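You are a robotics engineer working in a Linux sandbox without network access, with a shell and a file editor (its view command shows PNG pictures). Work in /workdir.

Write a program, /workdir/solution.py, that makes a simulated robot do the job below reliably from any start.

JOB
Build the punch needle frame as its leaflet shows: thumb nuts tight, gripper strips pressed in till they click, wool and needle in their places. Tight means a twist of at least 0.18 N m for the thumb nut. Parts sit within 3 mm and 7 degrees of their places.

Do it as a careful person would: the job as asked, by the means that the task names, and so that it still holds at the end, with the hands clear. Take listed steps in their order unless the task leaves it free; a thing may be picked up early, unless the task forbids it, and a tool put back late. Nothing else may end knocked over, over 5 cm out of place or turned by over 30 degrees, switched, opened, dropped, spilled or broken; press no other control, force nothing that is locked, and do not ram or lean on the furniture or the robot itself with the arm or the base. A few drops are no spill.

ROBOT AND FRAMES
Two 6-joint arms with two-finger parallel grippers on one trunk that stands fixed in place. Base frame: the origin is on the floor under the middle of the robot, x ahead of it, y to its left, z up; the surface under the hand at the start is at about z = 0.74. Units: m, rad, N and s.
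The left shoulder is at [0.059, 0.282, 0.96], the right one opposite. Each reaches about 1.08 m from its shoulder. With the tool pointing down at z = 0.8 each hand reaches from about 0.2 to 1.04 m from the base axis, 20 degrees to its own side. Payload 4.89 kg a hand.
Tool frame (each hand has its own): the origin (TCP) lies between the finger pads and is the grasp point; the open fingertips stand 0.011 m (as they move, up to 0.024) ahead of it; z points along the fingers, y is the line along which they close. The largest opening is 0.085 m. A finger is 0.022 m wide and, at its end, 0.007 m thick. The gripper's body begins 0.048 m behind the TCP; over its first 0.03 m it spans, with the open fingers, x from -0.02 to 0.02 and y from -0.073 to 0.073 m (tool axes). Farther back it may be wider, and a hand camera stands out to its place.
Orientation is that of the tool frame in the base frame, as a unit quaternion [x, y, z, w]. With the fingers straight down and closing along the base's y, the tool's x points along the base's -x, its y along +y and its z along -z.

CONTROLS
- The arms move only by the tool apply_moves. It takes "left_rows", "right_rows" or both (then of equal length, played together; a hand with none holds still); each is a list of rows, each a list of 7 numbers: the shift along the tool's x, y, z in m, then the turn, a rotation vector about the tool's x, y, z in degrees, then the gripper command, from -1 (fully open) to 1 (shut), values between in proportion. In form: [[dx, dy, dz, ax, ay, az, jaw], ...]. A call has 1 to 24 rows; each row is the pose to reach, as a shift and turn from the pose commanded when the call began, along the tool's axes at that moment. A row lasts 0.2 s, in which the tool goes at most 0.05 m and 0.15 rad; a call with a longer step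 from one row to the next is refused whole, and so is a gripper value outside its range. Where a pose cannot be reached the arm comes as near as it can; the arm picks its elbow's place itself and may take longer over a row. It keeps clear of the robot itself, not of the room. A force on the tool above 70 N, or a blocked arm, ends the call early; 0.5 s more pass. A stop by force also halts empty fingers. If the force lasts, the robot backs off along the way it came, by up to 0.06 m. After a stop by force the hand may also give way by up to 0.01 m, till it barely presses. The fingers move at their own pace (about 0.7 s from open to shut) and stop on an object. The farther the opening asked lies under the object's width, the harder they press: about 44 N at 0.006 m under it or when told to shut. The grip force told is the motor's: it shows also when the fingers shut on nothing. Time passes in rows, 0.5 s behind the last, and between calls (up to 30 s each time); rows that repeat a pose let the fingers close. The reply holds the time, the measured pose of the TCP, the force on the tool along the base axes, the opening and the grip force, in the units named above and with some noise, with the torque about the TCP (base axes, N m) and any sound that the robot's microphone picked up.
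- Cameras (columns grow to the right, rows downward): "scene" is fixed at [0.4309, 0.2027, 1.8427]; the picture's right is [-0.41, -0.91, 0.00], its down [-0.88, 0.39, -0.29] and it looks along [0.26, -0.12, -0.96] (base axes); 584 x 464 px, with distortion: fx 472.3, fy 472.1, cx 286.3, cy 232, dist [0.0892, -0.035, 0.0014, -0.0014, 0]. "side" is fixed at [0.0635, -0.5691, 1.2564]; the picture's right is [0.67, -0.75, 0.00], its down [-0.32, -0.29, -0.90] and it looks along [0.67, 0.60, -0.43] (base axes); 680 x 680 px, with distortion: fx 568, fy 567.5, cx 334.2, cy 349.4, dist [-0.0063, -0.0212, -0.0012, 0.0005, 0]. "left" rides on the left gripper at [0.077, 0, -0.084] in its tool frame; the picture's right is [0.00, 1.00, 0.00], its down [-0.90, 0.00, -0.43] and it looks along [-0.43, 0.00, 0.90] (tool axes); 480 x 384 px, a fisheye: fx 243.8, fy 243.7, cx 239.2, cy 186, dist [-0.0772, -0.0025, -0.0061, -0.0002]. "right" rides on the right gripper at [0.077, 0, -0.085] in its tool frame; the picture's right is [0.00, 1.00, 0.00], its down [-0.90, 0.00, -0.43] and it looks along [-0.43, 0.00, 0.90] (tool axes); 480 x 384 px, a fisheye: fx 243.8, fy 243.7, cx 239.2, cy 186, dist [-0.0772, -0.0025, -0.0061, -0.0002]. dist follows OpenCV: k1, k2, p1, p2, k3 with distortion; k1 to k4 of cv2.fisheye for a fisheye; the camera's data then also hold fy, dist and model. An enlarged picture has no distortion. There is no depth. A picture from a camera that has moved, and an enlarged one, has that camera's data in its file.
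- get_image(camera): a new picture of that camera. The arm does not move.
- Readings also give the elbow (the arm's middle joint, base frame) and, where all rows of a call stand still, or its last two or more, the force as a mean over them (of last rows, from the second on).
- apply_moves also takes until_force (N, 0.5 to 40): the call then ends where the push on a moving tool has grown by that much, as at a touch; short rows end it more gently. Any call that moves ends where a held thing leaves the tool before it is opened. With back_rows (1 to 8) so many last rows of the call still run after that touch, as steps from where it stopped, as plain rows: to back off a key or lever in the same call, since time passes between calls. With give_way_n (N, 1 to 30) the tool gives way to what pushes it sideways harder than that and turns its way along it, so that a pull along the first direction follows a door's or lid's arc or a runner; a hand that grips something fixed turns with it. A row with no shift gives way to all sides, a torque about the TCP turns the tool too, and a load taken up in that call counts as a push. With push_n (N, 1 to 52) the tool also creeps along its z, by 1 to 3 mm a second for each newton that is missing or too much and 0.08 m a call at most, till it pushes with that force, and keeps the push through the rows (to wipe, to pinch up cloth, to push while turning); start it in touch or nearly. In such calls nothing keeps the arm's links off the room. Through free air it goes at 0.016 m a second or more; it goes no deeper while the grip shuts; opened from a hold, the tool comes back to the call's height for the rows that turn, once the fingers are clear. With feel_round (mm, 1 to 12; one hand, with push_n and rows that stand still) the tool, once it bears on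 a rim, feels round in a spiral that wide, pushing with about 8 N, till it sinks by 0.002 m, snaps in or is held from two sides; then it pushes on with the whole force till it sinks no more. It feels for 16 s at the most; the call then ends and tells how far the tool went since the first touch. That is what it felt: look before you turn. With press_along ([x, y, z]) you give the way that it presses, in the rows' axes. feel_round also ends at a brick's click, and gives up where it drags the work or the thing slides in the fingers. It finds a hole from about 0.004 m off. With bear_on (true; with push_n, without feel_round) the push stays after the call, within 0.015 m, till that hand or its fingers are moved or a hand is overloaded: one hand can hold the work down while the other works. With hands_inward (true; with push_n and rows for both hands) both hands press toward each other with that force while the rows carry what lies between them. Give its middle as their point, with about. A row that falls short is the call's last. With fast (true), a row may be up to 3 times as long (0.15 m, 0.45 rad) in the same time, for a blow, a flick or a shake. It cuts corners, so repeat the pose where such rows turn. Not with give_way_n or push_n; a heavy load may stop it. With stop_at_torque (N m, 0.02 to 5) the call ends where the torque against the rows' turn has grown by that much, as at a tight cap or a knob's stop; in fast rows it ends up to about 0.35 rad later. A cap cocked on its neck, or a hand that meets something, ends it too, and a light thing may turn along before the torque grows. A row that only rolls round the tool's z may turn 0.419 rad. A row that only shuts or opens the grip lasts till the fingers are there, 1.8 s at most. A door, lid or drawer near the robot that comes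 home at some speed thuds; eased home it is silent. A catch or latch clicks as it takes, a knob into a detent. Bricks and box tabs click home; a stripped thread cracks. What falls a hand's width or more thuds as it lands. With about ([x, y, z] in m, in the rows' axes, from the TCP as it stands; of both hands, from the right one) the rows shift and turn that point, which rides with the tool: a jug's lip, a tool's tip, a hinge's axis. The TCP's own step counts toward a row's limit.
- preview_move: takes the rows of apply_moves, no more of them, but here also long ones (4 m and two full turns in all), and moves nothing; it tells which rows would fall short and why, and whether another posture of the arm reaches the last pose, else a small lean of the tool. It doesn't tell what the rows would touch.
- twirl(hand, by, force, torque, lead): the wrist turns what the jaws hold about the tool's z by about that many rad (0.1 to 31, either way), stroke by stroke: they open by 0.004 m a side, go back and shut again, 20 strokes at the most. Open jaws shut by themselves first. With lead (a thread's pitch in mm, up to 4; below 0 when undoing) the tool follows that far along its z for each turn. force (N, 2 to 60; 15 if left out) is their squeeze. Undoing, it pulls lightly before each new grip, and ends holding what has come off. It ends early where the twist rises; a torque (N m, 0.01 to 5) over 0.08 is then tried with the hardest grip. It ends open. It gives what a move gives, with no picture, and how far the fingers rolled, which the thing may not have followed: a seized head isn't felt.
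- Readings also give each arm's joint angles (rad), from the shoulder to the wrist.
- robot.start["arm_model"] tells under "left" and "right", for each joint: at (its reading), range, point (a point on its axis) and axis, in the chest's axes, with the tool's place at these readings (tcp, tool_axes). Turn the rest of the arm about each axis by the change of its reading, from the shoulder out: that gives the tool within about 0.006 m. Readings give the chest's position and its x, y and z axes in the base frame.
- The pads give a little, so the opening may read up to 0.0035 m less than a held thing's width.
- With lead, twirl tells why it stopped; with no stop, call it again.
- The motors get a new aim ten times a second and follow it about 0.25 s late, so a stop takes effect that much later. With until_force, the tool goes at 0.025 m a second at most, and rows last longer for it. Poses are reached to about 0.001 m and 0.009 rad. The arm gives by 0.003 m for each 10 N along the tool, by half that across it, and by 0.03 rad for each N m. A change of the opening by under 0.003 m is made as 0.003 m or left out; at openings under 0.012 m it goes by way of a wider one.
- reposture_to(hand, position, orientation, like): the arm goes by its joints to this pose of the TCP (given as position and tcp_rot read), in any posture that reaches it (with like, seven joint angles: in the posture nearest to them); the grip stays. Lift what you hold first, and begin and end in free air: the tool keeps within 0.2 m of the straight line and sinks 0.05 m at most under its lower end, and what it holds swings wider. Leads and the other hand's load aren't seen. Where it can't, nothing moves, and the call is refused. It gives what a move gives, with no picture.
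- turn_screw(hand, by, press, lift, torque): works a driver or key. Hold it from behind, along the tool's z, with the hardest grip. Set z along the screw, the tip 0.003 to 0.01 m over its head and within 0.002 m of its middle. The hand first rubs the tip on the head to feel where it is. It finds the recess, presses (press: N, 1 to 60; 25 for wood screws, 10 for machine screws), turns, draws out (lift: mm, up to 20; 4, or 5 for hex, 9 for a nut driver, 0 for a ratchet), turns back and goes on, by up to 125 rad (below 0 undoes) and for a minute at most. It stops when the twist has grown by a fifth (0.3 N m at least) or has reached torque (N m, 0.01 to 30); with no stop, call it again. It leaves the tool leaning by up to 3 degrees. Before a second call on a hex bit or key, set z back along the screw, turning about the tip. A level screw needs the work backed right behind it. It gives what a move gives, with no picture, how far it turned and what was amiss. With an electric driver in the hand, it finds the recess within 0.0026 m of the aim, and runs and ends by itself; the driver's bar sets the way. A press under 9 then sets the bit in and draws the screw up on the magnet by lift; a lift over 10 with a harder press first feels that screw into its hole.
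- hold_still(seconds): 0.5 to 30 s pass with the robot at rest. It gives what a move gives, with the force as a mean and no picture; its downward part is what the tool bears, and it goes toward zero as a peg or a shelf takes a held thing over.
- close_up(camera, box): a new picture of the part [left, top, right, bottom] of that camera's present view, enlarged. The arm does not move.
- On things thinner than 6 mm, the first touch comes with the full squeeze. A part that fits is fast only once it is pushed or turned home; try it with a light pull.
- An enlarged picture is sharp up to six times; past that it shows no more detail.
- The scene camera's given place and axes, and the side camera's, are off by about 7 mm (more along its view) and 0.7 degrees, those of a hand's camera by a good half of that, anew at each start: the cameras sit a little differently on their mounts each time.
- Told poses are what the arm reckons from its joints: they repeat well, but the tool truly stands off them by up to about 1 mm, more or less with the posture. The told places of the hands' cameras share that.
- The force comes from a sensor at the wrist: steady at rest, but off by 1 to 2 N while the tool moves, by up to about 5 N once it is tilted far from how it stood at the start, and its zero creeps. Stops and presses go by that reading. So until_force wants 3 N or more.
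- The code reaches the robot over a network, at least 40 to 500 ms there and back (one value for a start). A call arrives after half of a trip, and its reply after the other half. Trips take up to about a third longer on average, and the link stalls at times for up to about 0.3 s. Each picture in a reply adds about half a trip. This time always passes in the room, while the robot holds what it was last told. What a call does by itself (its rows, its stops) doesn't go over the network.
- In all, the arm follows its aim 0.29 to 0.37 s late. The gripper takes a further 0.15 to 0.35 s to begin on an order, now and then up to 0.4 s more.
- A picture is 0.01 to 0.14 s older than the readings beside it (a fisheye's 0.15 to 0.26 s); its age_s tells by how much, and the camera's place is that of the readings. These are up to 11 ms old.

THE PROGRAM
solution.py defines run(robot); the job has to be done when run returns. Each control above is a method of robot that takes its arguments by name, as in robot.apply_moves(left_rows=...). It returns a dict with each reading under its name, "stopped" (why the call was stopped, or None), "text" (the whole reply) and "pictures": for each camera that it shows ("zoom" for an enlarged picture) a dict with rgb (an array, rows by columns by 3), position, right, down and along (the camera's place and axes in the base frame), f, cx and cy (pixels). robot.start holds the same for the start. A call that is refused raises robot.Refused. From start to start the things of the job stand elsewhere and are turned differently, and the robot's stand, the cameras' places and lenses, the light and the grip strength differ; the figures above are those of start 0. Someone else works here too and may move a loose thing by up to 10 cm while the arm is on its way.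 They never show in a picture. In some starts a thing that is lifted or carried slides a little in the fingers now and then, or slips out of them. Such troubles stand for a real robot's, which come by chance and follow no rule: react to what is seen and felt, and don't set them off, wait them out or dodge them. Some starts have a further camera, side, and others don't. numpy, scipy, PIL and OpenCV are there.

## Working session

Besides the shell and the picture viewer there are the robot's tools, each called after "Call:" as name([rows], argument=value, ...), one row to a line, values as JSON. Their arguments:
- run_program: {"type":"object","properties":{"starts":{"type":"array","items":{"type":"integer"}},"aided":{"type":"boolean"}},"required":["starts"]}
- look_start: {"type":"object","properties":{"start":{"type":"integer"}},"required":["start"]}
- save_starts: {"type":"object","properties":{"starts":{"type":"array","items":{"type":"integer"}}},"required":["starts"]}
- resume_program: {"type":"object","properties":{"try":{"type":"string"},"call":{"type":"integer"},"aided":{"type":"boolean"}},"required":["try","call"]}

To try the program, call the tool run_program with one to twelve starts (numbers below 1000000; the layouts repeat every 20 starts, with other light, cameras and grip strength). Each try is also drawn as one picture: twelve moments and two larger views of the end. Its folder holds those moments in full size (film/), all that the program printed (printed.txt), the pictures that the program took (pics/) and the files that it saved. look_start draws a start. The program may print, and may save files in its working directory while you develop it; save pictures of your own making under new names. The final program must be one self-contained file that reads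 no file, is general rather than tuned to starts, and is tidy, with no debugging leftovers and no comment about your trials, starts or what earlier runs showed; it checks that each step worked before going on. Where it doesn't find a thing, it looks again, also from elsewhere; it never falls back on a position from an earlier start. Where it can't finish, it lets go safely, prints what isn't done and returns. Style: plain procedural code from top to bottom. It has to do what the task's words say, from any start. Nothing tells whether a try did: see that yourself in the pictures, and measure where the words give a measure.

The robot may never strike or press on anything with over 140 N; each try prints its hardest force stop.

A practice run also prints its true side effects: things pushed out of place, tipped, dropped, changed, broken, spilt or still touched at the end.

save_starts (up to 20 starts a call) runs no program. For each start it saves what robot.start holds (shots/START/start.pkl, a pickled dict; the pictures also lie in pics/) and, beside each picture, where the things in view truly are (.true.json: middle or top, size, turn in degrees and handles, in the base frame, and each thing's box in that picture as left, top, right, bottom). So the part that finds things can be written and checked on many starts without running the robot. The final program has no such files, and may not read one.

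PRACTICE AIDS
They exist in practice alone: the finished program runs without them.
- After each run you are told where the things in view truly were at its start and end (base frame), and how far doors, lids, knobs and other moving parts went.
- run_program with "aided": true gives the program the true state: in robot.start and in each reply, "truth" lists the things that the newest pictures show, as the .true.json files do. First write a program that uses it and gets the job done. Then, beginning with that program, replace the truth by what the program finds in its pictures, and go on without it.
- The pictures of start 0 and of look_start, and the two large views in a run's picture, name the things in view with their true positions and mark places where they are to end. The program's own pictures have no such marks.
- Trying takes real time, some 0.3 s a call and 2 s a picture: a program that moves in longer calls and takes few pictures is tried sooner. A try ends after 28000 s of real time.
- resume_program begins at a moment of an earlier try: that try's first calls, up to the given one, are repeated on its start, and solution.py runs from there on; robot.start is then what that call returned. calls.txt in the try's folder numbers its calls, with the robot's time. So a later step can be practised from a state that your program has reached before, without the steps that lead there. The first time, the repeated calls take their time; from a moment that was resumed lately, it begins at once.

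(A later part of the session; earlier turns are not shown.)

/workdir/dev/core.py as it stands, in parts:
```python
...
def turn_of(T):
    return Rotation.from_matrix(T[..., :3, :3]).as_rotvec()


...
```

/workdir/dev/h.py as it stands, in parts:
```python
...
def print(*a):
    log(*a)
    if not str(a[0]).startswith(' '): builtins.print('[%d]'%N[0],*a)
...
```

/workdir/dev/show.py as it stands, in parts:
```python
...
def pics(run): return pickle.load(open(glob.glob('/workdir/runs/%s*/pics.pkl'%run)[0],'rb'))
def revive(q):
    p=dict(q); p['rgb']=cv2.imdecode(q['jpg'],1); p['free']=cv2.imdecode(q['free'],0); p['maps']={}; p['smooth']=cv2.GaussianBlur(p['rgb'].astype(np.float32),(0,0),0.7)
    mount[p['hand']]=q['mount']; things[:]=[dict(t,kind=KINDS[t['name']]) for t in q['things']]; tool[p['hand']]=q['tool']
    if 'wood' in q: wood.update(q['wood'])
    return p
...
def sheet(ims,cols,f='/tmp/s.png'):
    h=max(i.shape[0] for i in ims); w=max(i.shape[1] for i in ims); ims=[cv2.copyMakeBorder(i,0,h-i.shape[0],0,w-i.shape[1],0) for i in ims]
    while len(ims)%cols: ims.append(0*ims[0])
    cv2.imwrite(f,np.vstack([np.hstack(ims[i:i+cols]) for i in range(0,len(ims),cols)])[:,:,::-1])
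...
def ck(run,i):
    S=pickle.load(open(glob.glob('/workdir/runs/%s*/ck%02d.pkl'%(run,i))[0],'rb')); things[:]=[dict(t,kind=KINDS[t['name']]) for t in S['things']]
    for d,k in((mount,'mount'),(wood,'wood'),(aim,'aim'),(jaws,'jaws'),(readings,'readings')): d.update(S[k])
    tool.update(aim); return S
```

```bash
cd /workdir && cat src/p3_plan.py src/p4_job.py
```

```text
# ---------------------------------------------------------------- planning

# Where a part may be held: the point (mm), the axis across which the fingers close, the width there,
# and how far the fingertips may reach past the point.
RAIL_HOLDS = [((x, 0, 10), 1, 30, (7, 3, -1)) for x in (0, -35, 35, -65, 65)]
RAIL_HOLDS += [((x, 0, 10), 2, 20, (10, 4)) for x in (0, -35, 35)]
STRIP_HOLDS = [((x, 0, 7), axis, width, (4, 2, -1.5)) for x in (0, -16, 16, -32, 32) for axis, width in ((1, 12), (2, 14))]
HOLDS = {
    "leg": [((0, 0, z), 1, 26, (14, 8, 2)) for z in (80, 55, 32)],
    "spindle": [((0, 0, z), 1, 10, (12, 2, -2)) for z in (70, 45, 14)],
    "needle": [((0, 0, 100), 1, 20, (18,)), ((0, 0, 72), 1, 21, (8, 2)), ((0, 0, 42), 1, 20.5, (8, 2))],
    "wool": [((0, 0, 23), 1, 54, (12, 6))],
    "nut": [((0, 0, 10), 1, 27, (7, 4, 1))],
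    "long rail": RAIL_HOLDS, "short rail": RAIL_HOLDS, "long strip": STRIP_HOLDS, "short strip": STRIP_HOLDS,
}
# How deep each part goes onto or into its place.
DEPTHS = {"leg": 0.018, "spindle": 0.019, "needle": 0.036, "wool": 0.066, "nut": 0.008,
          "long rail": 0.034, "short rail": 0.024, "long strip": 0.005, "short strip": 0.005}
SETTING_DOWN = 0.02
# How far above its place a part stands before it is turned or pressed home.
PROUD = {"nut": 0.006, "long strip": 0.0014, "short strip": 0.0014}


def grasps_of(name, known={}):
    """The tool poses in a part's frame that hold it, with their widths and what speaks against each."""
    if name not in known:
        kind, found = KINDS[name], []
        pad = grid(np.linspace(-0.01, 0.01, 6), [0], np.linspace(-0.029, -0.001, 15))
        for (point, axis, width, bites), tilt, flip in itertools.product(HOLDS[name], np.arange(24), (0, np.pi)):
            point, width = np.array(point) / 1000, width / 1000
            at = pose(point, ((axis - 1) * np.pi / 2, 0, 0)) @ DOWN @ pose(turn=(0, tilt * np.pi / 12, 0))
            for bite in bites:
                tips = at @ flat(0, 0, bite / 1000, flip)
                grasp = tips @ pose((0, 0, -fingertip(width)))
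                cover = (distances(kind["own"], put(tips, pad)).min(0) < 0).mean()
                if cover > 0.06 and clearance(kind["own"], grasp, gripper_balls(width + 0.006), 0.002) >= 0.002:
                    lever = norm(np.cross(point - kind["middle"], UP))
                    found.append((grasp, width, 0.6 * (1 - min(cover / 0.35, 1)) + 6 * lever + 2 * abs(point[2] - HOLDS[name][0][0][2] / 1000)))
        known[name] = [np.array(column) for column in zip(*found)]
    return known[name]


def twins(thing, T):
    """The poses in which the thing is the same as at T."""
    folds = thing["kind"]["folds"]
    return [T @ flat(0, 0, 0, 2 * np.pi * k / folds) for k in range(folds)]


def rate_grasps(hand, thing, T, lift, grasps=None):
    """For each grasp, with the thing at T or a twin of it: the least cost (inf if the hand cannot
    come there and rise by lift), with that twin and the opening to come and go with."""
    poses, widths, _ = grasps or grasps_of(thing["name"])
    costs, choices = np.full(len(poses), np.inf), [None] * len(poses)
    room = obstacles(thing)
    around, with_it = (near(packed, T[:3, 3], 0.3) for packed in (room, obstacles(thing, [(thing["kind"]["solids"], T)])))
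    for twin in twins(thing, T):
        tools = twin @ poses
        spare, roll, _, joints = posture(hand, tools)
        spare = np.minimum(spare, posture(hand, shifted(tools, lift * UP))[0])
        lean = np.arccos(np.clip(-tools[:, 2, 2], -1, 1))
        ease = lean + 0.04 * roll ** 2 + 25 * np.maximum(0.012 - spare, 0)
        for k in np.flatnonzero((spare > 0) & (lean < 1.1) & (ease < costs)):
            if arm_clearance(room, joints[k:k + 1])[0] < 0.01:
                continue
            shut = clearance(around, tools[k], gripper_balls(widths[k]), 0.003)
            for slack in (0.006, 0.003) if shut > 0.001 else ():
                balls, gap = gripper_balls(widths[k] + 2 * slack), shut
                for height in (0, 0.015, 0.04, 0.07):
                    if gap > 0.001:
                        gap = clearance(with_it, shifted(tools[k], min(height, lift) * UP), balls, gap)
                cost = ease[k] + 300 * (0.003 - gap) + 40 * (0.006 - slack)
                if gap > 0.001 and cost < costs[k]:
                    costs[k], choices[k] = cost, (twin, widths[k] + 2 * slack)
                if gap >= shut:
                    break
    return costs, choices


def meeting(giver, first, second):
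    """A pose for a part in the air at which both hands can hold it with those grasps, or None."""
    between = unit(second[:3, 2] - first[:3, 2]) * HANDS[giver]
    onto_y = pose(turn=unit(np.cross(between, [0, 1, 1e-6])) * np.arccos(np.clip(between[1], -1, 1)))
    centre, packed = named("base")[0]["pose"][:3, 3], obstacles()
    options = []
    for height, yaw, spin in itertools.product((0.9, 0.96, 1.02), (0, -0.4, 0.4), np.arange(18) * np.pi / 9):
        T = flat(0, 0, 0, yaw) @ pose(turn=(0, spin, 0)) @ onto_y
        T = shifted(T, [centre[0] - 0.16, 0.05, height] - put(T, (first + second)[:3, 3] / 2))
        options.append((abs(yaw) + 10 * height + (T @ first)[2, 2] + (T @ second)[2, 2], T))
    for _, T in sorted(options, key=lambda pair: pair[0]):
        for hand, grasp in ((giver, first), (OTHER[giver], second)):
            tools = np.array([T @ grasp, T @ grasp @ pose((0, 0, -0.07))])
            spare, _, _, joints = posture(hand, tools)
            if (spare.min() < 0.01 or tools[0, 2, 2] > 0.05 or arm_clearance(packed, joints).min() < 0.02
                    or clearance(packed, tools[0], gripper_balls(0.04), 0.02) < 0.02):
                break
        else:
            return T
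    return None


def can_share(first, first_width, second, second_width):
    """Whether a second hand can come in, hold on and let the first one go."""
    if first[:3, 2] @ second[:3, 2] > 0.26:
        return False
    blocks = pack([(gripper(first_width + extra), first) for extra in (0, 0.012)])
    return all(clearance(blocks, second @ pose((0, 0, -back)), gripper_balls(second_width + extra), 0.004) >= 0.004
               for back, extra in ((0, 0), (0, 0.012), (0.02, 0.012), (0.04, 0.012)))


def route(thing, goal, depth, passing=False, picks=None):
    """The cheapest way to take a thing to the goal, in one hand or passing it to the other; or None."""
    poses, widths, flaws = grasps_of(thing["name"])
    picks = picks or {hand: rate_grasps(hand, thing, thing["pose"], 0.05) for hand in HANDS}
    puts = {hand: rate_grasps(hand, thing, goal, depth + 0.025)[0] + flaws for hand in HANDS}
    options = []
    for hand, (costs, _) in picks.items():
        if passing:
            totals = (costs + flaws)[:, None] + puts[OTHER[hand]] + 1 + 1.5 * np.abs(poses[:, :3, 2] @ poses[:, :3, 2].T)
        else:
            totals = np.where(np.eye(len(costs)), costs + puts[hand], np.inf)
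        options += [(totals[i, j], hand, i, j) for i, j in zip(*np.nonzero(totals < np.inf))]
    for cost, hand, i, j in sorted(options)[:4000]:
        if not passing or (can_share(poses[i], widths[i], poses[j], widths[j]) and meeting(hand, poses[i], poses[j]) is not None):
            twin, opening = picks[hand][1][i]
            return dict(cost=cost, hand=hand, twin=twin, opening=opening, grasp=poses[i], width=widths[i],
                        second=(poses[j], widths[j]) if passing else None, goal=goal, depth=depth)
    return None


def resting_places(thing):
    """Poses, with their depths, where a thing can be put down for a while; mid-table ones first."""
    kind, base, packed = thing["kind"], named("base")[0], obstacles(thing)
    if thing["name"] == "leg":
        for x, y in CORNERS:
            T = base["pose"] @ flat(x / 1000, y / 1000, -0.018)
            if not any(norm((leg["pose"] - T)[:2, 3]) < 0.02 for leg in named("leg")):
                yield T, DEPTHS["leg"]
    rest = kind["rests"][1 if thing["name"] in ("leg", "spindle", "needle") else 0]
    places = []
    framed = any("rail" in t["name"] for t in riders(base))
    for holder in named(*FIXTURES[framed:]):
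        slab = holder["kind"]["solids"][0]
        for x, y, yaw in grid(*[np.arange(-3, 4) * half / 3.5 for half in slab[3:5]], (0, np.pi / 2)):
            T = holder["pose"] @ flat(x, y, slab[2] + slab[5], yaw) @ rest
            if (np.abs(put(inv(holder["pose"]) @ T, kind["hull"])[:, :2]) < slab[3:5] - 0.014).all():
                places.append(T)
    balls = np.c_[kind["hull"], 0 * kind["hull"][:, 0]]
    for T in sorted(places, key=lambda T: norm(T[:2, 3] - [0.55, 0.03])):
        if clearance(packed, shifted(T, 0.02 * UP), balls, 0.018) >= 0.018 and all(
                clearance(pack([(t["kind"]["solids"], t["pose"])]), T, balls, 0.018) >= 0.018
                for t in things if t is not thing and t["name"] not in FIXTURES):
            yield T, SETTING_DOWN


def plan(thing, goal):
    """The next carry that gets a thing to the goal: straight there, by way of a resting place
    that both hands reach, or from hand to hand. None if there is no way."""
    picks = {hand: rate_grasps(hand, thing, thing["pose"], 0.05) for hand in HANDS}
    if all(costs.min() == np.inf for costs, _ in picks.values()):
        return None
    depth = DEPTHS[thing["name"]]
    ways = [route(thing, goal, depth, picks=picks)]
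    for passing in (False, True):
        if passing and not any(ways):
            ways.append(route(thing, goal, depth, True, picks))
        for place, place_depth in itertools.islice(resting_places(thing), 4):
            if any(way and way["cost"] < 1.6 for way in ways) or (passing and any(ways)):
                break
            first = route(thing, place, place_depth, passing, picks)
            before, thing["pose"] = thing["pose"], place
            then = first and route(thing, goal, depth)
            thing["pose"] = before
            if then:
                ways.append(dict(first, cost=first["cost"] + then["cost"] + 0.6))
    return min(filter(None, ways), key=lambda way: way["cost"], default=None)


# ---------------------------------------------------------------- handling

def close_on(hand, thing, grasp, width):
    """Shuts the fingers on a thing and checks that they hold it."""
    squeeze = 0.0045 if thing["name"] == "wool" else 0.007
    opening = set_jaws(hand, width - squeeze)
    if not width - 0.0055 < opening < width + 0.004 or readings[hand + "_grip_force"] < 3:
        set_jaws(hand, width + 0.012)
        raise Setback(f"the fingers missed the {thing['name']}")
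    thing.update(hand=hand, grip=inv(grasp), width=width, seat=None)


def check_grip(hand, thing):
    """Measures how a thing sits in the hand, which it may have slid or swung in."""
    pads = tool[hand] @ pose((0, 0, 0.012))
    before, hull = thing["pose"], put(thing["pose"], thing["kind"]["hull"])
    picture = snap(hand, hull[norm(hull - pads[:3, 3], axis=1) < 0.11], 0.012)
    if measure([picture], thing, HELD, pads) < 0.35:
        thing["pose"] = before
        raise Setback(f"the {thing['name']} does not show in the hand")
    thing["grip"] = inv(tool[hand]) @ thing["pose"]


def take_hold(thing, way):
    """Takes a last look, comes down over the thing by feel and grips it."""
    hand, grasp = way["hand"], way["grasp"]
    thing["pose"] = thing["origin"] = way["twin"]
    set_jaws(hand, way["opening"])
    travel(hand, viewpoint(hand, middle_of(thing), 0.19 + 0.3 * thing["kind"]["size"], thing["pose"] @ grasp))
    leeway = (0.003, 0.003, 0.0007, 0.002, 0.002, 0.02 if thing["kind"]["folds"] < 5 else 1e-4)
    if settle([picture_of(hand, thing)], thing, leeway, (0.003, 0.003, 0, 0, 0, 0), 4) < GOOD:
        lose(thing)
        raise Setback(f"the {thing['name']} has been moved")
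    target = thing["pose"] @ grasp
    travel(hand, shifted(target, 0.045 * UP))
    trim(hand, shifted(target, 0.045 * UP))
    if feel(hand, -0.045 * UP) > 0.002:
        raise Setback(f"the fingers met something on their way to the {thing['name']}")
    close_on(hand, thing, grasp, way["width"])


def trim(hand, target, about=None):
    """Takes out most of what the arm has missed of a target pose, caring most for the point about."""
    about = target[:3, 3] if about is None else about
    for turning in (True, False):
        turn = turn_of(target @ inv(tool[hand]))
        turn *= turning * np.interp(norm(turn), (0.004, 0.0041, 0.008, 0.02), (0, 0.4, 0.4, 0.9))
        missed = about - put(tool[hand] @ inv(target), about)
        if norm(missed) > 0.0004 or turn.any():
            missed *= np.interp(norm(missed), (0.0006, 0.0015), (0.6, 1))
            follow(hand, [shifted(turned(aim[hand], turn, about), missed)])


def let_go(hand, opening, away):
    thing = held_by(hand)
    if thing:
        thing["hand"] = None
    set_jaws(hand, opening)
    follow(hand, slide(aim[hand], shifted(aim[hand], away), 0.012))


def pass_over(giver, thing, grasp, width):
    """Passes a thing to the other hand, which takes it with that grasp."""
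    taker, first, first_width = OTHER[giver], inv(thing["grip"]), thing["width"]
    T = meeting(giver, first, grasp)
    if T is None:
        raise Setback("the hands cannot meet")
    travel(giver, T @ first)
    check_grip(giver, thing)
    set_jaws(taker, width + 0.012)
    target = thing["pose"] @ grasp
    travel(taker, target @ pose((0, 0, -0.06)), alone=False)
    trim(taker, target @ pose((0, 0, -0.06)))
    try:
        if feel(taker, 0.06 * target[:3, 2]) > 0.002:
            raise Setback("the hands met too early")
        close_on(taker, thing, grasp, width)
    except Setback:
        follow(taker, slide(aim[taker], aim[taker] @ pose((0, 0, -0.06)), 0.012))
        raise
    let_go(giver, first_width + 0.012, -0.06 * aim[giver][:3, 2])
    park(giver)
    check_grip(taker, thing)


def check_base(hand, pictures):
    """Measures the base anew; if it is not where it was, looks for it from farther off."""
    base = named("base")[0]
    before = base["pose"]
    if settle(pictures, base, (0.002, 0.002, 0.0007, 0.001, 0.001, 0.01), (0.004, 0.004, 0, 0, 0, 0.02), 2) > GOOD:
        return True
    move(base, before)
    picture = look(hand, before[:3, 3], 0.45, 0.28)
    trials = []
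    for _, T in [(1, before)] + guesses(picture, "base", before[:3, 3], 0.13, base["kind"]["rests"]):
        move(base, min((T, T @ flat(0, 0, 0, np.pi)), key=lambda T: apart(T, before)[1]))
        trials.append((refit([picture], base, LEVEL, 0.005), base["pose"]))
    score, T = max(trials, key=lambda pair: pair[0])
    move(base, T if score > GOOD else before)
    return False


HOSTS = {"nut": "leg", "wool": "spindle", "long strip": "long rail", "short strip": "short rail"}
ANCHORS = {"leg": [(0, 0, 0.126)], "spindle": [(0, 0, 0.085)],
           "long rail": [(-0.07, 0, 0.02), (0.07, 0, 0.02)], "short rail": [(-0.04, 0, 0.02), (0.04, 0, 0.02)]}


def hosts_of(name, ideal):
    """The mounted parts that a part at this place of the base goes onto."""
< truncated lines 287-296 >
...y, _) = planned[-1] - planned[0], found[-1] - found[0]
        turn = np.arctan2(ax * by - ay * bx, ax * bx + ay * by) * UP
        ideal = shifted(turned(ideal, turn, planned.mean(0)), (found - planned).mean(0) * [1, 1, 0])
    return shifted(named("base")[0]["pose"] @ ideal, PROUD.get(name, 0) * UP)


def take_aim(hand, thing, ideal):
    """From above a place on the base: measures the held thing, the base and the parts there.
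    False if the hand had to go away to find the base."""
    base = named("base")[0]
    check_grip(hand, thing)
    picture = snap(hand, put(base["pose"] @ ideal, grid((-0.14, 0.14), (-0.14, 0.14), [0])), 0)
    if not check_base(hand, [picture]):
        return False
    for host in hosts_of(thing["name"], ideal):
        before = host["pose"]
        picture = picture_of(hand, host)
        if refit([picture], host, (0.0005, 0.0005, 0.0002, 0.003, 0.003, 0.005), 0.0015) > GOOD:
            host["seat"] = inv(base["pose"]) @ host["pose"]
        else:
            host["pose"] = before
    return True


def lower(hand, thing, goal, depth):
    """Lowers a held thing into or onto the goal by feel; returns the opening to let go with."""
    base = named("base")[0]
    actual = ([inv(thing["grip"])], [thing["width"]], None)
    costs, choices = rate_grasps(hand, thing, goal, depth + 0.02, [np.array(column) for column in actual])
    if costs[0] == np.inf:
        raise Setback(f"the {thing['name']} cannot be put there as it is held")
    goal, opening = choices[0]
    ideal = inv(base["pose"]) @ goal
    if thing["ideal"] is not None:
        ideal = min(twins(thing, thing["ideal"]), key=lambda T: apart(T, ideal)[1])

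    def still_to_go():
        return (put(thing["pose"], thing["kind"]["hull"]) - put(goal, thing["kind"]["hull"]))[:, 2].max()

    for _ in range(4):
        travel(hand, shifted(goal, (depth + 0.02) * UP) @ inv(thing["grip"]))
        if floor_at(goal[None, :3, 3])[0] > TABLE + 0.02:
            found = take_aim(hand, thing, ideal)
            goal = goal_of(thing["name"], ideal)
            if not found:
                continue
        entry = shifted(goal, (depth + 0.004) * UP) @ inv(thing["grip"])
        follow(hand, slide(aim[hand], entry, 0.008))
        trim(hand, entry, goal[:3, 3])
        feel(hand, -(depth + 0.01) * UP)
        print("   lower", thing["name"], "short", round(still_to_go() * 1000, 1))
        if still_to_go() < 0.0025:
            return opening
        press(hand, 10, 1, feel_round=3)
        feel(hand, -max(still_to_go() + 0.004, 0.001) * UP)
        if "strip" in thing["name"] and clicked(goal):
            return opening
        if thing["kind"]["size"] > 0.09:
            check_grip(hand, thing)
        print("   felt round", round(still_to_go() * 1000, 1))
        if still_to_go() < depth / 2 or not rise(hand, depth + 0.012 - (thing["pose"] - goal)[2, 3]):
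            return opening
    raise Setback(f"the {thing['name']} does not go in")


def misplacement(thing, ideal):
    """How far a thing is from its place on the base: at its middle, in height at its ends, and in angle."""
    place, kind = named("base")[0]["pose"] @ ideal, thing["kind"]
    place = min(twins(thing, place), key=lambda T: apart(thing["pose"], T)[1])
    askew = apart(thing["pose"], place)[1] if kind["folds"] < 5 else np.arccos(np.clip(thing["pose"][2, 2], -1, 1))
    height = np.abs(put(thing["pose"], kind["hull"]) - put(place, kind["hull"]))[:, 2].max()
    return norm((middle_of(thing) - put(place, kind["middle"]))[:2]), height, askew


def confirm(hand, thing, ideal):
    """Looks whether a part that was let go sits in its place, and if so counts it as mounted."""
    base = named("base")[0]
    pictures = two_views(hand, thing, 0.07)
    if not check_base(hand, pictures):
        raise Setback("the base did not show where it was")
    ideal = min(twins(thing, ideal), key=lambda T: apart(base["pose"] @ T, thing["pose"])[1])
    thing["pose"] = shifted(goal_of(thing["name"], ideal), -PROUD.get(thing["name"], 0) * UP)
    score = measure(pictures, thing)
    off, high, askew = misplacement(thing, ideal)
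    print("   confirm", round(float(score), 2), round(off * 1000, 1), round(high * 1000, 1), round(np.degrees(askew), 1))
    if score < GOOD or off > 0.0026 or high > 0.0026 or askew > 0.1:
        raise Setback(f"the {thing['name']} does not sit in its place")
    seat = inv(base["pose"]) @ thing["pose"]
    thing.update(ideal=ideal, seat=flat(*seat[:2, 3], ideal[2, 3], turn_of(seat)[2]) if "rail" in thing["name"] else ideal)
    move(base, base["pose"])


def carry(thing, way):
    """Carries a thing as planned and lowers it; returns the hand and the opening to let go with."""
    take_hold(thing, way)
    if not rise(way["hand"], 0.05):
        let_go(way["hand"], way["opening"], 0.04 * UP)
        raise Setback(f"the {thing['name']} is stuck")
    check_grip(way["hand"], thing)
    if way["second"]:
        pass_over(way["hand"], thing, *way["second"])
    hand = thing["hand"]
    return hand, lower(hand, thing, way["goal"], way["depth"])


def set_down(hand, thing):
    """Puts a held thing back, or on a free place; failing that, sets it down there just as it is held."""
    thing["ideal"], places = None, list(itertools.islice(resting_places(thing), 8))
    for place, depth in [(thing["origin"], max(DEPTHS[thing["name"]], SETTING_DOWN)), *places]:
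        with suppress(Setback):
            if held_by(hand):
                return let_go(hand, lower(hand, thing, place, depth), 0.04 * UP)
    for place, _ in places[::-1]:
        with suppress(Setback):
            if held_by(hand):
                travel(hand, shifted(aim[hand], place[:3, 3] + 0.1 * UP - middle_of(thing)))
                break
    if held_by(hand):
        feel(hand, (TABLE - middle_of(thing)[2]) * UP)
        lose(thing)
        let_go(hand, thing["width"] + 0.012, 0.03 * UP)


def regroup():
    """After a setback: lifts the hands, sees whether the base has moved, and empties the hands."""
    base = named("base")[0]
    before = base["pose"]
    for hand in HANDS:
        with suppress(Setback):
            if tool[hand][2, 3] < 0.89:
                rise(hand, 0.91 - tool[hand][2, 3])
    with suppress(Setback):
        hand = "right" if held_by("left") else "left"
        check_base(hand, [look(hand, before[:3, 3], 0.42, 0.22)])
        if apart(before, base["pose"])[0] > 0.005:
            find_trays(base)
    for hand in HANDS:
        if held_by(hand):
            with suppress(Setback):
                set_down(hand, held_by(hand))


PITCH, FLAT, TWIST = 0.001, np.pi / 6, 0.3


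def swing(hand, nut, to_sink):
    """How far back and how far on (clockwise from above) the hand can swing about a nut's axis."""
    packed, balls = obstacles(nut), gripper_balls(nut["width"] + 0.008)
    ends = []
    for way in (-1, 1):
        angles = way * np.arange(37) * np.pi / 36
        poses = np.array([shifted(turned(aim[hand], -a * UP, middle_of(nut)), -to_sink * UP) for a in angles])
        spare, roll, _, joints = posture(hand, poses)
        clear = [clearance(packed, T, balls, 0.001) > 0 for T in poses]
        free = (spare > 0) & (np.abs(np.diff(roll, prepend=roll[0])) < 1) & (arm_clearance(packed, joints) > 0.01) & clear
        ends.append(angles[max(np.argmin(np.r_[free, False]) - 1, 0)])
    return ends


def tighten(hand, nut):
    """Turns a held nut down its stud stroke by stroke, at last step by step until the twist is well over what is asked."""
    start, axis, seat = aim[hand], middle_of(nut), named("base")[0]["pose"] @ nut["ideal"]
    to_sink = max((nut["pose"] - seat)[2, 3], 0)
    back, on = swing(hand, nut, to_sink)
    nut["hand"], angle, turns, snug = None, 0.0, 0.0, False

    def at(a):
        return shifted(turned(start, -a * UP, axis), -min(turns * PITCH, to_sink) * UP)

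    while turns < 12 and on - back > FLAT:
        flats = int((angle - max(back, min(on, np.pi / 2) - np.pi)) / FLAT + 1e-6)
        jaws[hand] = nut["width"] + 0.008
        follow(hand, [aim[hand]] + [at(a) for a in np.linspace(angle, angle - flats * FLAT, 4 * flats + 1)])
        angle, idle = angle - flats * FLAT, readings[hand + "_wrist_torque"][2]
        jaws[hand] = nut["width"] - 0.007
        if snug:
            for angle in np.arange(angle, min(on, angle + 1), 0.07):
                follow(hand, [at(angle)])
                if readings[hand + "_wrist_torque"][2] - idle > TWIST and holds(hand, nut):
                    nut["pose"] = shifted(nut["pose"], -to_sink * UP)
                    return
            turns, snug = turns + 0.15, False
            continue
        end = min(on, angle + np.pi)
        poses = [aim[hand]] + [at(a) for a in np.linspace(angle, end, int((end - angle) / 0.144) + 2)[1:]]
        stopped = steer(hand, poses, stop_at_torque=0.14)
        aim[hand], snug = tool[hand] if stopped else poses[-1], bool(stopped)
        swung = (1 - turn_of(aim[hand] @ inv(at(angle)))[2]) % (2 * np.pi) - 1
        angle, turns = angle + swung, turns + max(swung / (2 * np.pi), 0.1)
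        if not holds(hand, nut) or stopped and "torque" not in stopped:
            break
    let_go(hand, nut["width"] + 0.012, 0.04 * UP)
    raise Setback("the nut does not draw tight")


def click_in(hand, strip, grasp):
    """Presses on a strip with the shut fingers, harder and harder, until it is heard to click."""
    for along in (0, 0.3, -0.3):
        if clicked(strip["pose"]):
            return
        set_jaws(hand, 0)
        tips = strip["pose"] @ pose((along * strip["kind"]["size"], 0, 0.016), turn_of(grasp))
        target = shifted(tips @ pose((0, 0, -fingertip(0))), (0.02 + 0.011 * abs(tips[2, 0])) * UP)
        travel(hand, target)
        trim(hand, target)
        sits = abs(feel(hand, -0.026 * UP) - 0.0055) < 0.0035
        for force in (22, 36, 50):
            if sits and not clicked(strip["pose"]):
                press(hand, force, 2)
        follow(hand, slide(aim[hand], shifted(aim[hand], 0.03 * UP), 0.01))
        if not sits:
            break
    if not clicked(strip["pose"]):
        raise Setback(f"the {strip['name']} does not click in")


# ---------------------------------------------------------------- the job

# The leaflet's steps, each with its parts and their poses on the base; within a step the order is free.
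STEPS = [[("spindle", flat(0.135, 0.06, -0.019))] + [("leg", flat(x, y, -0.018)) for x, y in np.array(CORNERS) / 1000],
         [("long rail", flat(-0.032, y, 0.0745)) for y in (0.085, -0.085)],
         [("short rail", flat(x, 0, 0.0745, np.pi / 2)) for x in (0.083, -0.147)],
         [("nut", flat(x, y, 0.0945)) for x, y in np.array(CORNERS) / 1000],
         [("long strip", flat(-0.032, y, 0.0885)) for y in (0.085, -0.085)]
         + [("short strip", flat(x, 0, 0.0885, np.pi / 2)) for x in (-0.147, 0.083)]
         + [("wool", flat(0.135, 0.06, 0)), ("needle", flat(0.135, -0.06, -0.014))]]
TRIES = 6


def find_again(part, goal):
    """Looks for a lost part where it came from or was to go, if it was lost there, and else nearby."""
    for T in (part["origin"], goal):
        if part["hand"] and norm((T - part["pose"])[:2, 3]) < 0.02 and examine(add(part["name"], T)):
            return things[-1]
    return hunt(part["name"], middle_of(part), False)


def choose(name, goal):
    """Finds and measures a loose part for the goal: one that was lost or is under way, else the nearest
    that gave least trouble."""
    def rank(thing):
        distance = norm(middle_of(thing)[:2] - goal[:2, 3])
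        return distance > 0.01, thing["trouble"], distance

    while lost:
        part = lost.pop()
        found = find_again(part, goal)
        if found and found["name"] == name:
            return found
    for thing in sorted([t for t in named(name) if t["seat"] is None], key=rank):
        thing["trouble"] += 1
        found = examine(thing) or hunt(name, middle_of(thing), False)
        if found:
            return found
    found = hunt(name, goal[:3, 3], True) or examine(add(name, goal))
    if not found:
        raise Setback(f"no {name} was found")
    return found


def advance(name, ideal):
    """Brings one such part a step nearer to its place on the base; True once it is there."""
    goal = goal_of(name, ideal)
    thing = choose(name, goal)
    off, high, askew = misplacement(thing, ideal)
    there = off < 0.003 and high < PROUD.get(name, 0) + 0.002 and askew < 0.1
    way = route(thing, thing["pose"], 0) if there and name in PROUD else None if there else plan(thing, goal)
    if not way and (name in PROUD or not there):
        raise Setback(f"there is no way to take the {name}")
    arrives = there or way["goal"] is goal
    thing["ideal"] = ideal if arrives else None
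    hand, opening, grasp = (way["hand"], way["opening"], way["grasp"]) if way else (nearer_hand(goal[:3, 3]), None, None)
    if not there:
        hand, opening = carry(thing, way)
        grasp = inv(thing["grip"])
    elif name == "nut":
        take_hold(thing, way)
    if arrives and name == "nut":
        tighten(hand, thing)
    if not there or name == "nut":
        let_go(hand, opening, (0.04 + (0.03 if name == "wool" else 0)) * UP)
    if not arrives:
        thing["trouble"] = -1
        return False
    if "strip" in name:
        click_in(hand, thing, grasp)
    confirm(hand, thing, ideal)
    return True


def missing(parts):
    """Those of the parts that are not mounted yet."""
    return [(name, ideal) for name, ideal in parts
            if not any(t["seat"] is not None and apart(t["ideal"], ideal)[0] < 0.003 for t in named(name))]


def do_step(parts):
    """Mounts the parts of a step, coming back later to one that gives trouble."""
    queue = [(name, ideal, 1) for name, ideal in missing(parts)]
    while queue:
        name, ideal, tries = queue.pop(0)
        try:
            if advance(name, ideal):
                continue
            turn = 0
        except Setback as setback:
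            print(f"Setback: {setback}.")
            regroup()
            turn = len(queue) if tries > 2 else 0
        if tries < TRIES:
            queue.insert(turn, (name, ideal, tries + 1))


def prepare(robot):
    link.update(robot=robot, cameras=robot.start["pictures"])
    note(robot.start)
    for hand in HANDS:
        aim[hand], jaws[hand] = tool[hand], readings[hand + "_opening"]
    for hand in HANDS:
        park(hand)
        set_jaws(hand, 0.02)
    survey(find_base())


def run(robot):
    try:
        prepare(robot)
        for parts in STEPS:
            do_step(parts)
            if missing(parts):
                break
    except Setback as setback:
        print(f"Giving up: {setback}.")
    for hand in HANDS:
        with suppress(Setback):
            park(hand)
    left = [name for parts in STEPS for name, _ in missing(parts)]
    print("Not mounted: " + ", ".join(left) + "." if left else "The frame is built.")
```

```bash
cd /workdir && cat dev/h.py dev/mk.py dev/show.py lg.sh dev/ed.py; ls runs | tail -30
```

```text
# ======== development harness ========
import pickle,time,base64,zlib,sys,builtins,traceback
np.set_printoptions(precision=1,suppress=True,linewidth=200)
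LOGF=open('log.txt','w'); N=[0]; PICS=[]; T0=time.time()
def log(*a): builtins.print('[%d]'%N[0],*a,file=LOGF,flush=True)
def print(*a):
    log(*a)
    if not str(a[0]).startswith(' '): builtins.print('[%d]'%N[0],*a)
_call=call
def call(control,**a):
    N[0]+=1
    r=_call(control,**a)
    h=a.get('hand') or ('left' if 'left_rows' in a else 'right')
    opts={k:v for k,v in a.items() if 'rows' not in k and k not in('box','camera','press_along')}
    if control!='close_up':
        skip=('left_','right_','chest','clock','left ','right ')
        extra=[l for l in r['text'].split('\n') if l.strip() and (not l.startswith(skip)) and 'allow' not in l and 'stops so far' not in l]
        if opts or r['stopped'] or extra or VERBOSE or norm(r[h+'_contact_force'])>8:
            log('     .',control,h,opts,'p',tool[h][:3,3]*1e3,'F',r[h+'_contact_force'],'M',r[h+'_wrist_torque'],'w %.1f g %.0f'%(1e3*r[h+'_opening'],r[h+'_grip_force']),'STOP:'+r['stopped'][:150] if r['stopped'] else '',' / '.join(extra)[:400])
    return r
VERBOSE=False
_snap=snap
def snap(*a,**k):
    p=_snap(*a,**k); q={k:v for k,v in p.items() if k not in('smooth','maps','rgb','free')}
    q.update(n=N[0],jpg=cv2.imencode('.png',p['rgb'])[1],free=cv2.imencode('.png',p['free'])[1],tool=tool[p['hand']].copy(),by=sys._getframe(1).f_code.co_name+'<'+sys._getframe(2).f_code.co_name,things=state_things(),fits=[],mount=mount[p['hand']].copy(),wood=dict(wood))
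    p['rec']=q; PICS.append(q); return p
def state_things(): return [{k:v for k,v in t.items() if k!='kind'} for t in things]
def logged(f):
    def g(pictures,thing,*a,**k):
        b=thing['pose']; fr=sys._getframe(1); who=fr.f_code.co_name; s=f(pictures,thing,*a,**k)
        if who=='measure': who=fr.f_back.f_code.co_name
        if who not in('spot','survey','settle'):
            fr=tool[thing['hand']] if thing.get('hand') else np.eye(4); m=thing['kind']['middle']
            log('    fit',who,thing['name'],'%.2f'%s,'d',fr[:3,:3].T@(put(thing['pose'],m)-put(b,m))*1e3,np.round(fr[:3,:3].T@turn_of(thing['pose']@inv(b))*1e3).astype(int),'at',thing['pose'][:3,3]*1e3,np.round(thing.get('ripples',[]),1) if who=='examine' and 'ripples' in thing else '')
            for p in pictures:
                if 'rec' in p: p['rec']['fits'].append((thing['name'],thing['pose'].copy(),float(s)))
        return s
    return g
refit=logged(refit); settle=logged(settle)
def _init(self,m): Exception.__init__(self,m); log('    !',m)
Setback.__init__=_init
_trim=trim
def trim(hand,target,about=None):
    e=lambda:(tool[hand]@inv(target)); ab=target[:3,3] if about is None else about
    b=((put(e(),ab)-ab)*1e3,turn_of(e())*1e3); _trim(hand,target,about); log('    trim',*b,'->',(put(e(),ab)-ab)*1e3,turn_of(e())*1e3)
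_plan=plan
def plan(thing,goal):
    t=time.time(); w=_plan(thing,goal)
    if w: T=w['twin']@w['grasp']; log('  plan',thing['name'],w['hand'],'pass' if w['second'] else '','' if w['goal'] is goal else 'relay','cost %.2f lean %d open %.0f'%(w['cost'],np.degrees(np.arccos(-T[2,2].clip(-1,1)))+.5,w['opening']*1e3),'grasp',w['grasp'][:3,3]*1e3,'%.0fs'%(time.time()-t))
    return w
_close_on=close_on
def close_on(hand,thing,*a):
    try: _close_on(hand,thing,*a)
    finally: log('    closed w %.1f g %.0f'%(readings[hand+'_opening']*1e3,readings[hand+'_grip_force']),readings[hand+'_contact_force'])
_tighten=tighten
def tighten(hand,nut):
    n=N[0]; _tighten(hand,nut); log('    tight',readings[hand+'_wrist_torque'],readings[hand+'_contact_force'],'calls',N[0]-n)
def checkpoint(i):
    cams={h:{k:(v if k!='rgb' else v[:,:,:0]) for k,v in link['cameras'][h].items()} for h in HANDS}
    pickle.dump(dict(i=i,n=N[0],things=state_things(),mount=mount,wood=wood,aim=aim,jaws=jaws,cameras=cams,clicks=clicks,readings={k:v for k,v in readings.items() if k not in('pictures','truth','arm_model')}),open('ck%02d.pkl'%i,'wb')); log('CHECKPOINT',i,'%.0fs'%(time.time()-T0))
def restore(robot,blob):
    S=pickle.loads(zlib.decompress(base64.b64decode(blob))); link.update(robot=robot,cameras=S['cameras']); N[0]=S['n']
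    things[:]=[dict({'ideal':None,'trouble':0,'origin':t['pose']},**t,kind=KINDS[t['name']]) for t in S['things']]
    for d,k in((mount,'mount'),(wood,'wood'),(aim,'aim'),(jaws,'jaws'),(readings,'readings')): d.update(S[k])
    clicks[:]=S.get('clicks',[]); note(robot.start); return S['i']
RESUME=None; LAST=99
def run(robot):
    try:
        first=0
        if RESUME: first=restore(robot,RESUME)
        else:
            prepare(robot)
            for h in HANDS: log(h,mount[h][:3,3]*1e3,turn_of(mount[h])*1e3)
            log('survey',[(t['name'],round(float(t.get('score',0)),2)) for t in things if 'score' in t])
        seats=[p for S in STEPS for p in S]
        global advance
        _adv=advance; done=[first]
        def advance(name,ideal):
            if fresh[0]: checkpoint(done[0]); fresh[0]=False
            log('==',done[0],name); ok=_adv(name,ideal)
            if ok: done[0]+=1; fresh[0]=True
            return ok
        fresh=[True]
        for S in STEPS:
            todo=missing(S)[:max(0,LAST+1-done[0])]
            do_step(todo)
            if missing(todo): print('LEFT',[n for n,_ in missing(todo)]); break
        checkpoint(99); print('DONE',done[0],'%.0fs'%(time.time()-T0))
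        for h in HANDS: park(h)
    except Setback as e: print('GAVE UP',e)
    except Exception: log(traceback.format_exc()); raise
    finally: pickle.dump(PICS,open('pics.pkl','wb'))
#!/usr/bin/env python3
"""mk.py [last=N] [from=runs/dir:i] [extra.py]"""
import sys,base64,zlib,pickle,subprocess
tail='';files=['dev/h.py']
for a in sys.argv[1:]:
    if a.startswith('last='): tail+='LAST=%s\n'%a[5:]
    elif a.startswith('from='):
        d,i=a[5:].split(':'); b=open('/workdir/%s/ck%02d.pkl'%(d,int(i)),'rb').read(); print('call',pickle.loads(b)['n']); tail+='RESUME=%r\n'%base64.b64encode(zlib.compress(b)).decode()
    else: files.append(a)
open('/tmp/tail.py','w').write(tail); subprocess.run(['/workdir/build.sh',*files,'/tmp/tail.py'])
#!/usr/bin/env python3
"""show.py run n1 n2 ... : pictures of these calls with the best (green) and first (magenta) fits; -r raw; -a all things"""
import sys,glob,pickle; sys.path.insert(0,'/workdir/dev')
from core import *
import core
def pics(run): return pickle.load(open(glob.glob('/workdir/runs/%s*/pics.pkl'%run)[0],'rb'))
def revive(q):
    p=dict(q); p['rgb']=cv2.imdecode(q['jpg'],1); p['free']=cv2.imdecode(q['free'],0); p['maps']={}; p['smooth']=cv2.GaussianBlur(p['rgb'].astype(np.float32),(0,0),0.7)
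    mount[p['hand']]=q['mount']; things[:]=[dict(t,kind=KINDS[t['name']]) for t in q['things']]; tool[p['hand']]=q['tool']
    if 'wood' in q: wood.update(q['wood'])
    return p
def over(im,p,name,T,col,s):
    S=inv(eye_of(p))@T; e=outline(KINDS[name],inv(S)[:3,3]); at=pixels(p,put(S,e[:,:3]))
    for x,y in at:
        if abs(x)<2000 and abs(y)<2000: cv2.circle(im,(int((x+.5)*s),int((y+.5)*s)),1,col,-1)
def sheet(ims,cols,f='/tmp/s.png'):
    h=max(i.shape[0] for i in ims); w=max(i.shape[1] for i in ims); ims=[cv2.copyMakeBorder(i,0,h-i.shape[0],0,w-i.shape[1],0) for i in ims]
    while len(ims)%cols: ims.append(0*ims[0])
    cv2.imwrite(f,np.vstack([np.hstack(ims[i:i+cols]) for i in range(0,len(ims),cols)])[:,:,::-1])
if __name__=='__main__':
    P=pics(sys.argv[1]); ims=[]; ns=[int(a) for a in sys.argv[2:] if a.isdigit()]; s=1 if len(ns)>2 else 1.4
    for n in ns:
        q=min(P,key=lambda q:abs(q['n']-n)); p=revive(q); im=cv2.resize(p['rgb'],None,fx=s,fy=s)
        if '-a' in sys.argv:
            for t in things: over(im,p,t['name'],t['pose'],(0,255,255),s)
        if '-r' not in sys.argv:
            for name in {f[0] for f in q['fits']}-({'base'} if '-b' not in sys.argv else set()):
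                F=[f for f in q['fits'] if f[0]==name]; over(im,p,name,max(F,key=lambda f:f[2])[1],(0,255,0),s)
        cv2.putText(im,'%d %s %s'%(q['n'],q['by'],' '.join('%.2f'%f[2] for f in q['fits'][:3])),(4,16),0,0.5,(255,255,0),1); ims.append(im)
    sheet(ims,min(3,len(ims)) if len(ims)!=4 else 2)
def ck(run,i):
    S=pickle.load(open(glob.glob('/workdir/runs/%s*/ck%02d.pkl'%(run,i))[0],'rb')); things[:]=[dict(t,kind=KINDS[t['name']]) for t in S['things']]
    for d,k in((mount,'mount'),(wood,'wood'),(aim,'aim'),(jaws,'jaws'),(readings,'readings')): d.update(S[k])
    tool.update(aim); return S
#!/bin/bash
# lg.sh run from to [grep -v pattern]
awk -v a=$2 -v b=$3 '{n=substr($1,2)+0; if(n>=a&&n<=b) print}' runs/$1*/log.txt | grep -vE "${4:-^$}" | sed -E 's/ +/ /g; s/STOP:stopped in row [0-9]+ \((left|right) hand\): the force on the tool changed.*/TOUCH/; s/apply_moves //' | cut -c1-${W:-200}
import glob
def sub(a,b,n=1):
    fs=[f for f in glob.glob('/workdir/src/p*.py') if a in open(f).read()]
    assert len(fs)==1,(a,fs); s=open(fs[0]).read(); assert s.count(a)==n,(a,s.count(a)); open(fs[0],'w').write(s.replace(a,b))
def redef(name,text):
    """replace a top-level function (text may hold several)"""
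    import re
    for f in glob.glob('/workdir/src/p*.py'):
        s=open(f).read(); m=re.search(r'^def %s\(.*?(?=^\S|\Z)'%name,s,re.S|re.M) if False else re.search(r'^def %s\(.*?\n(?=\n\n|\Z)'%name,s,re.S|re.M)
        if m: open(f,'w').write(s[:m.start()]+(text.strip('\n')+'\n' if text else '')+s[m.end()+(0 if text else 2):]); return
    raise KeyError(name)
017_start27
018_start27
019_start40
019_start41
019_start42
019_start43
020_start44
020_start45
020_start46
020_start47
020_start48
020_start49
020_start50
020_start51
020_start52
020_start53
020_start54
020_start55
021_start60
021_start64
021_start65
021_start66
021_start67
021_start68
021_start69
021_start70
021_start72
021_start73
021_start74
021_start76
```

```bash
cd /workdir && sed -n 105,125p src/p4_job.py; cat build.sh; ls start0/pics; ls runs/021_start66 runs/021_start66/film; cat runs/021_start66/printed.txt | head -30
```

```text
           "long rail": [(-0.07, 0, 0.02), (0.07, 0, 0.02)], "short rail": [(-0.04, 0, 0.02), (0.04, 0, 0.02)]}


def hosts_of(name, ideal):
    """The mounted parts that a part at this place of the base goes onto."""
    return [t for t in named(HOSTS.get(name)) if t["seat"] is not None
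            and (np.abs((inv(ideal) @ t["ideal"])[:2, 3]) < [KINDS[name]["size"] / 2, 0.015]).all()]


def goal_of(name, ideal):
    """Where a part is to be set down: over its place on the base, following the parts that it goes onto."""
    hosts = hosts_of(name, ideal)
    if hosts:
        planned, found = (np.vstack([put(t[key], ANCHORS[t["name"]]) for t in hosts]) for key in ("ideal", "seat"))
        (ax, ay, _), (bx, by, _) = planned[-1] - planned[0], found[-1] - found[0]
        turn = np.arctan2(ax * by - ay * bx, ax * bx + ay * by) * UP
        ideal = shifted(turned(ideal, turn, planned.mean(0)), (found - planned).mean(0) * [1, 1, 0])
    return shifted(named("base")[0]["pose"] @ ideal, PROUD.get(name, 0) * UP)


def take_aim(hand, thing, ideal):
#!/bin/bash
# ./build.sh [extra dev file ...]
cd /workdir; cat src/p*.py > dev/core.py; cat dev/core.py "$@" > solution.py; python3 -m py_compile solution.py
000_left.json
000_left.png
000_right.json
000_right.png
000_scene.json
000_scene.png
000_side.json
000_side.png
runs/021_start66:
calls.txt
ck00.pkl
ck01.pkl
ck02.pkl
ck03.pkl
ck04.pkl
ck05.pkl
ck06.pkl
ck07.pkl
ck08.pkl
ck09.pkl
ck10.pkl
ck11.pkl
ck12.pkl
ck13.pkl
ck14.pkl
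ck15.pkl
ck16.pkl
ck17.pkl
ck18.pkl
ck99.pkl
film
film.png
log.txt
pics
pics.pkl
printed.txt
solution.py

runs/021_start66/film:
00_0s.png
01_52s.png
02_133s.png
03_222s.png
04_350s.png
05_541s.png
06_879s.png
07_1092s.png
08_1349s.png
09_1667s.png
10_2056s.png
11_2442s.png
[81] Setback: there is no way to take the leg.
[95] Setback: there is no way to take the leg.
[103] Setback: there is no way to take the leg.
[677] Setback: there is no way to take the long strip.
[724] Setback: there is no way to take the long strip.
[732] Setback: there is no way to take the long strip.
[740] Setback: there is no way to take the long strip.
[754] Setback: there is no way to take the short strip.
[804] Setback: there is no way to take the short strip.
[813] Setback: there is no way to take the short strip.
[822] Setback: there is no way to take the short strip.
[933] Setback: there is no way to take the short strip.
[942] Setback: there is no way to take the short strip.
[951] Setback: there is no way to take the short strip.
[955] LEFT ['short strip']
[955] DONE 18 4172s
```

View /workdir/start0/pics/000_scene.png

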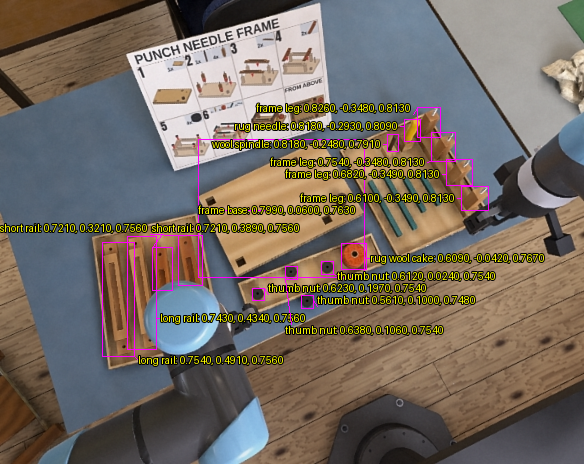

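```bash
cd /workdir && cat runs/021_start76/printed.txt; cat runs/021_start72/printed.txt | head -20; python3 - <<'E'
import sys; sys.path.insert(0,'dev')
from show import *
for run in ('021_start76','021_start72'):
    P=pics(run)
    print([(q['n'],q['by']) for q in P if 'find_trays' in q['by']])
    ck(run,0)
    for t in things: print(t['name'],np.round(t['pose'][:3,3]*1e3),np.round(np.degrees(turn_of(t['pose']))))
E
```

```text
[267] Setback: the short rail does not sit in its place.
[277] Setback: the short rail does not sit in its place.
[287] Setback: the short rail does not sit in its place.
[342] Setback: the short rail does not sit in its place.
[692] Setback: there is no way to take the long strip.
[753] Setback: there is no way to take the long strip.
[761] Setback: there is no way to take the long strip.
[769] Setback: there is no way to take the long strip.
[786] Setback: the short strip has slipped out.
[962] Setback: there is no way to take the long strip.
[970] Setback: there is no way to take the long strip.
[978] Setback: there is no way to take the long strip.
[981] LEFT ['long strip']
[981] DONE 18 4010s
[79] Setback: the leg has slipped out.
[224] Setback: the long rail does not sit in its place.
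[249] Setback: the long rail has slipped out.
[264] Setback: the fingers met something on their way to the long rail.
[274] Setback: the long rail has been moved.
[307] Setback: the long rail has been moved.
[333] Setback: there is no way to take the long rail.
[339] Setback: there is no way to take the long rail.
[341] LEFT ['long rail']
[341] DONE 6 980s
[(25, 'look<find_trays'), (27, 'look<find_trays'), (30, 'look<find_trays')]
base [682. 210. 764.] [ -0.  -0. -90.]
wide tray [ 631. -115.  741.] [-0.  0. -0.]
narrow tray [489. 207. 740.] [-0. -0. 89.]
wide tray [608. 564. 741.] [ -0.   0. 174.]
rack [ 631. -115.  741.] [-0.  0. -0.]
leg [ 523. -200.  751.] [-0.  0. -0.]
leg [ 595. -200.  751.] [-0.  0. -0.]
leg [ 667. -201.  751.] [-0.  0. -0.]
leg [ 739. -201.  751.] [-0.  0. -0.]
spindle [ 732. -101.  750.] [-0.  0. -0.]
needle [ 731. -146.  751.] [-0.  0. -0.]
wool [487.  87. 746.] [ 0. -0.  0.]
nut [490. 283. 746.] [ 0. -0.  0.]
nut [489. 226. 746.] [ 0. -0.  0.]
nut [491. 341. 746.] [ 0. -0.  0.]
nut [490. 180. 746.] [-0. -0.  0.]
long strip [689. -30. 752.] [90.  4.  4.]
long strip [664.  23. 746.] [   0. -127. -127.]
short strip [606. -89. 752.] [  5. 125. 125.]
short strip [ 572. -131.  752.] [ 89. -12. -12.]
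long rail [617. 650. 746.] [  0.   0. 174.]
long rail [611. 593. 746.] [  0.  -0. 174.]
short rail [605. 535. 746.] [ -0.   0. 174.]
short rail [598. 477. 746.] [  0.  -0. 174.]
[(26, 'look<find_trays'), (28, 'look<find_trays'), (31, 'look<find_trays')]
base [802. 207. 764.] [ -0.  -0. -88.]
wide tray [ 717. -114.  740.] [-0.  0. -0.]
narrow tray [610. 210. 739.] [-0. -0. 90.]
wide tray [730. 531. 740.] [-0. -0.  2.]
rack [ 717. -114.  740.] [-0.  0. -0.]
leg [ 608. -198.  750.] [-0.  0. -0.]
leg [ 680. -199.  750.] [-0.  0. -0.]
leg [ 752. -200.  750.] [-0.  0. -0.]
leg [ 824. -200.  750.] [-0.  0. -0.]
spindle [ 817. -100.  749.] [-0.  0. -0.]
needle [ 816. -145.  750.] [-0.  0. -0.]
wool [610.  90. 746.] [-0.  0. -0.]
nut [609. 345. 746.] [ 0. -0.  0.]
nut [626. 302. 746.] [ 0. -0.  0.]
nut [592. 186. 746.] [-0. -0.  0.]
nut [554. 326. 740.] [ 0. -0.  0.]
long strip [641. -31. 752.] [ 21. 116. 116.]
long strip [ 666. -143.  752.] [90. -8. -8.]
short strip [625.  36. 746.] [90. -0. -0.]
short strip [ 687. -108.  752.] [  0. 127. 127.]
long rail [728. 560. 746.] [0. 0. 3.]
long rail [726. 618. 746.] [0. 0. 3.]
short rail [728. 502. 746.] [0. 0. 3.]
short rail [731. 444. 746.] [0. 0. 3.]
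```

```bash
cd /workdir && python3 - <<'E'
import sys; sys.path.insert(0,'dev')
from show import *
ims=[]
for run,ns in (('021_start76',(25,690)),('021_start72',(26,28))):
    P=pics(run)
    for n in ns:
        q=min(P,key=lambda q:abs(q['n']-n)); p=revive(q); im=p['rgb'].copy(); cv2.putText(im,'%s %d %s'%(run,q['n'],q['by']),(4,16),0,0.5,(255,255,0),1); ims.append(im)
sheet(ims,2)
E
```

```text
(no output)
```

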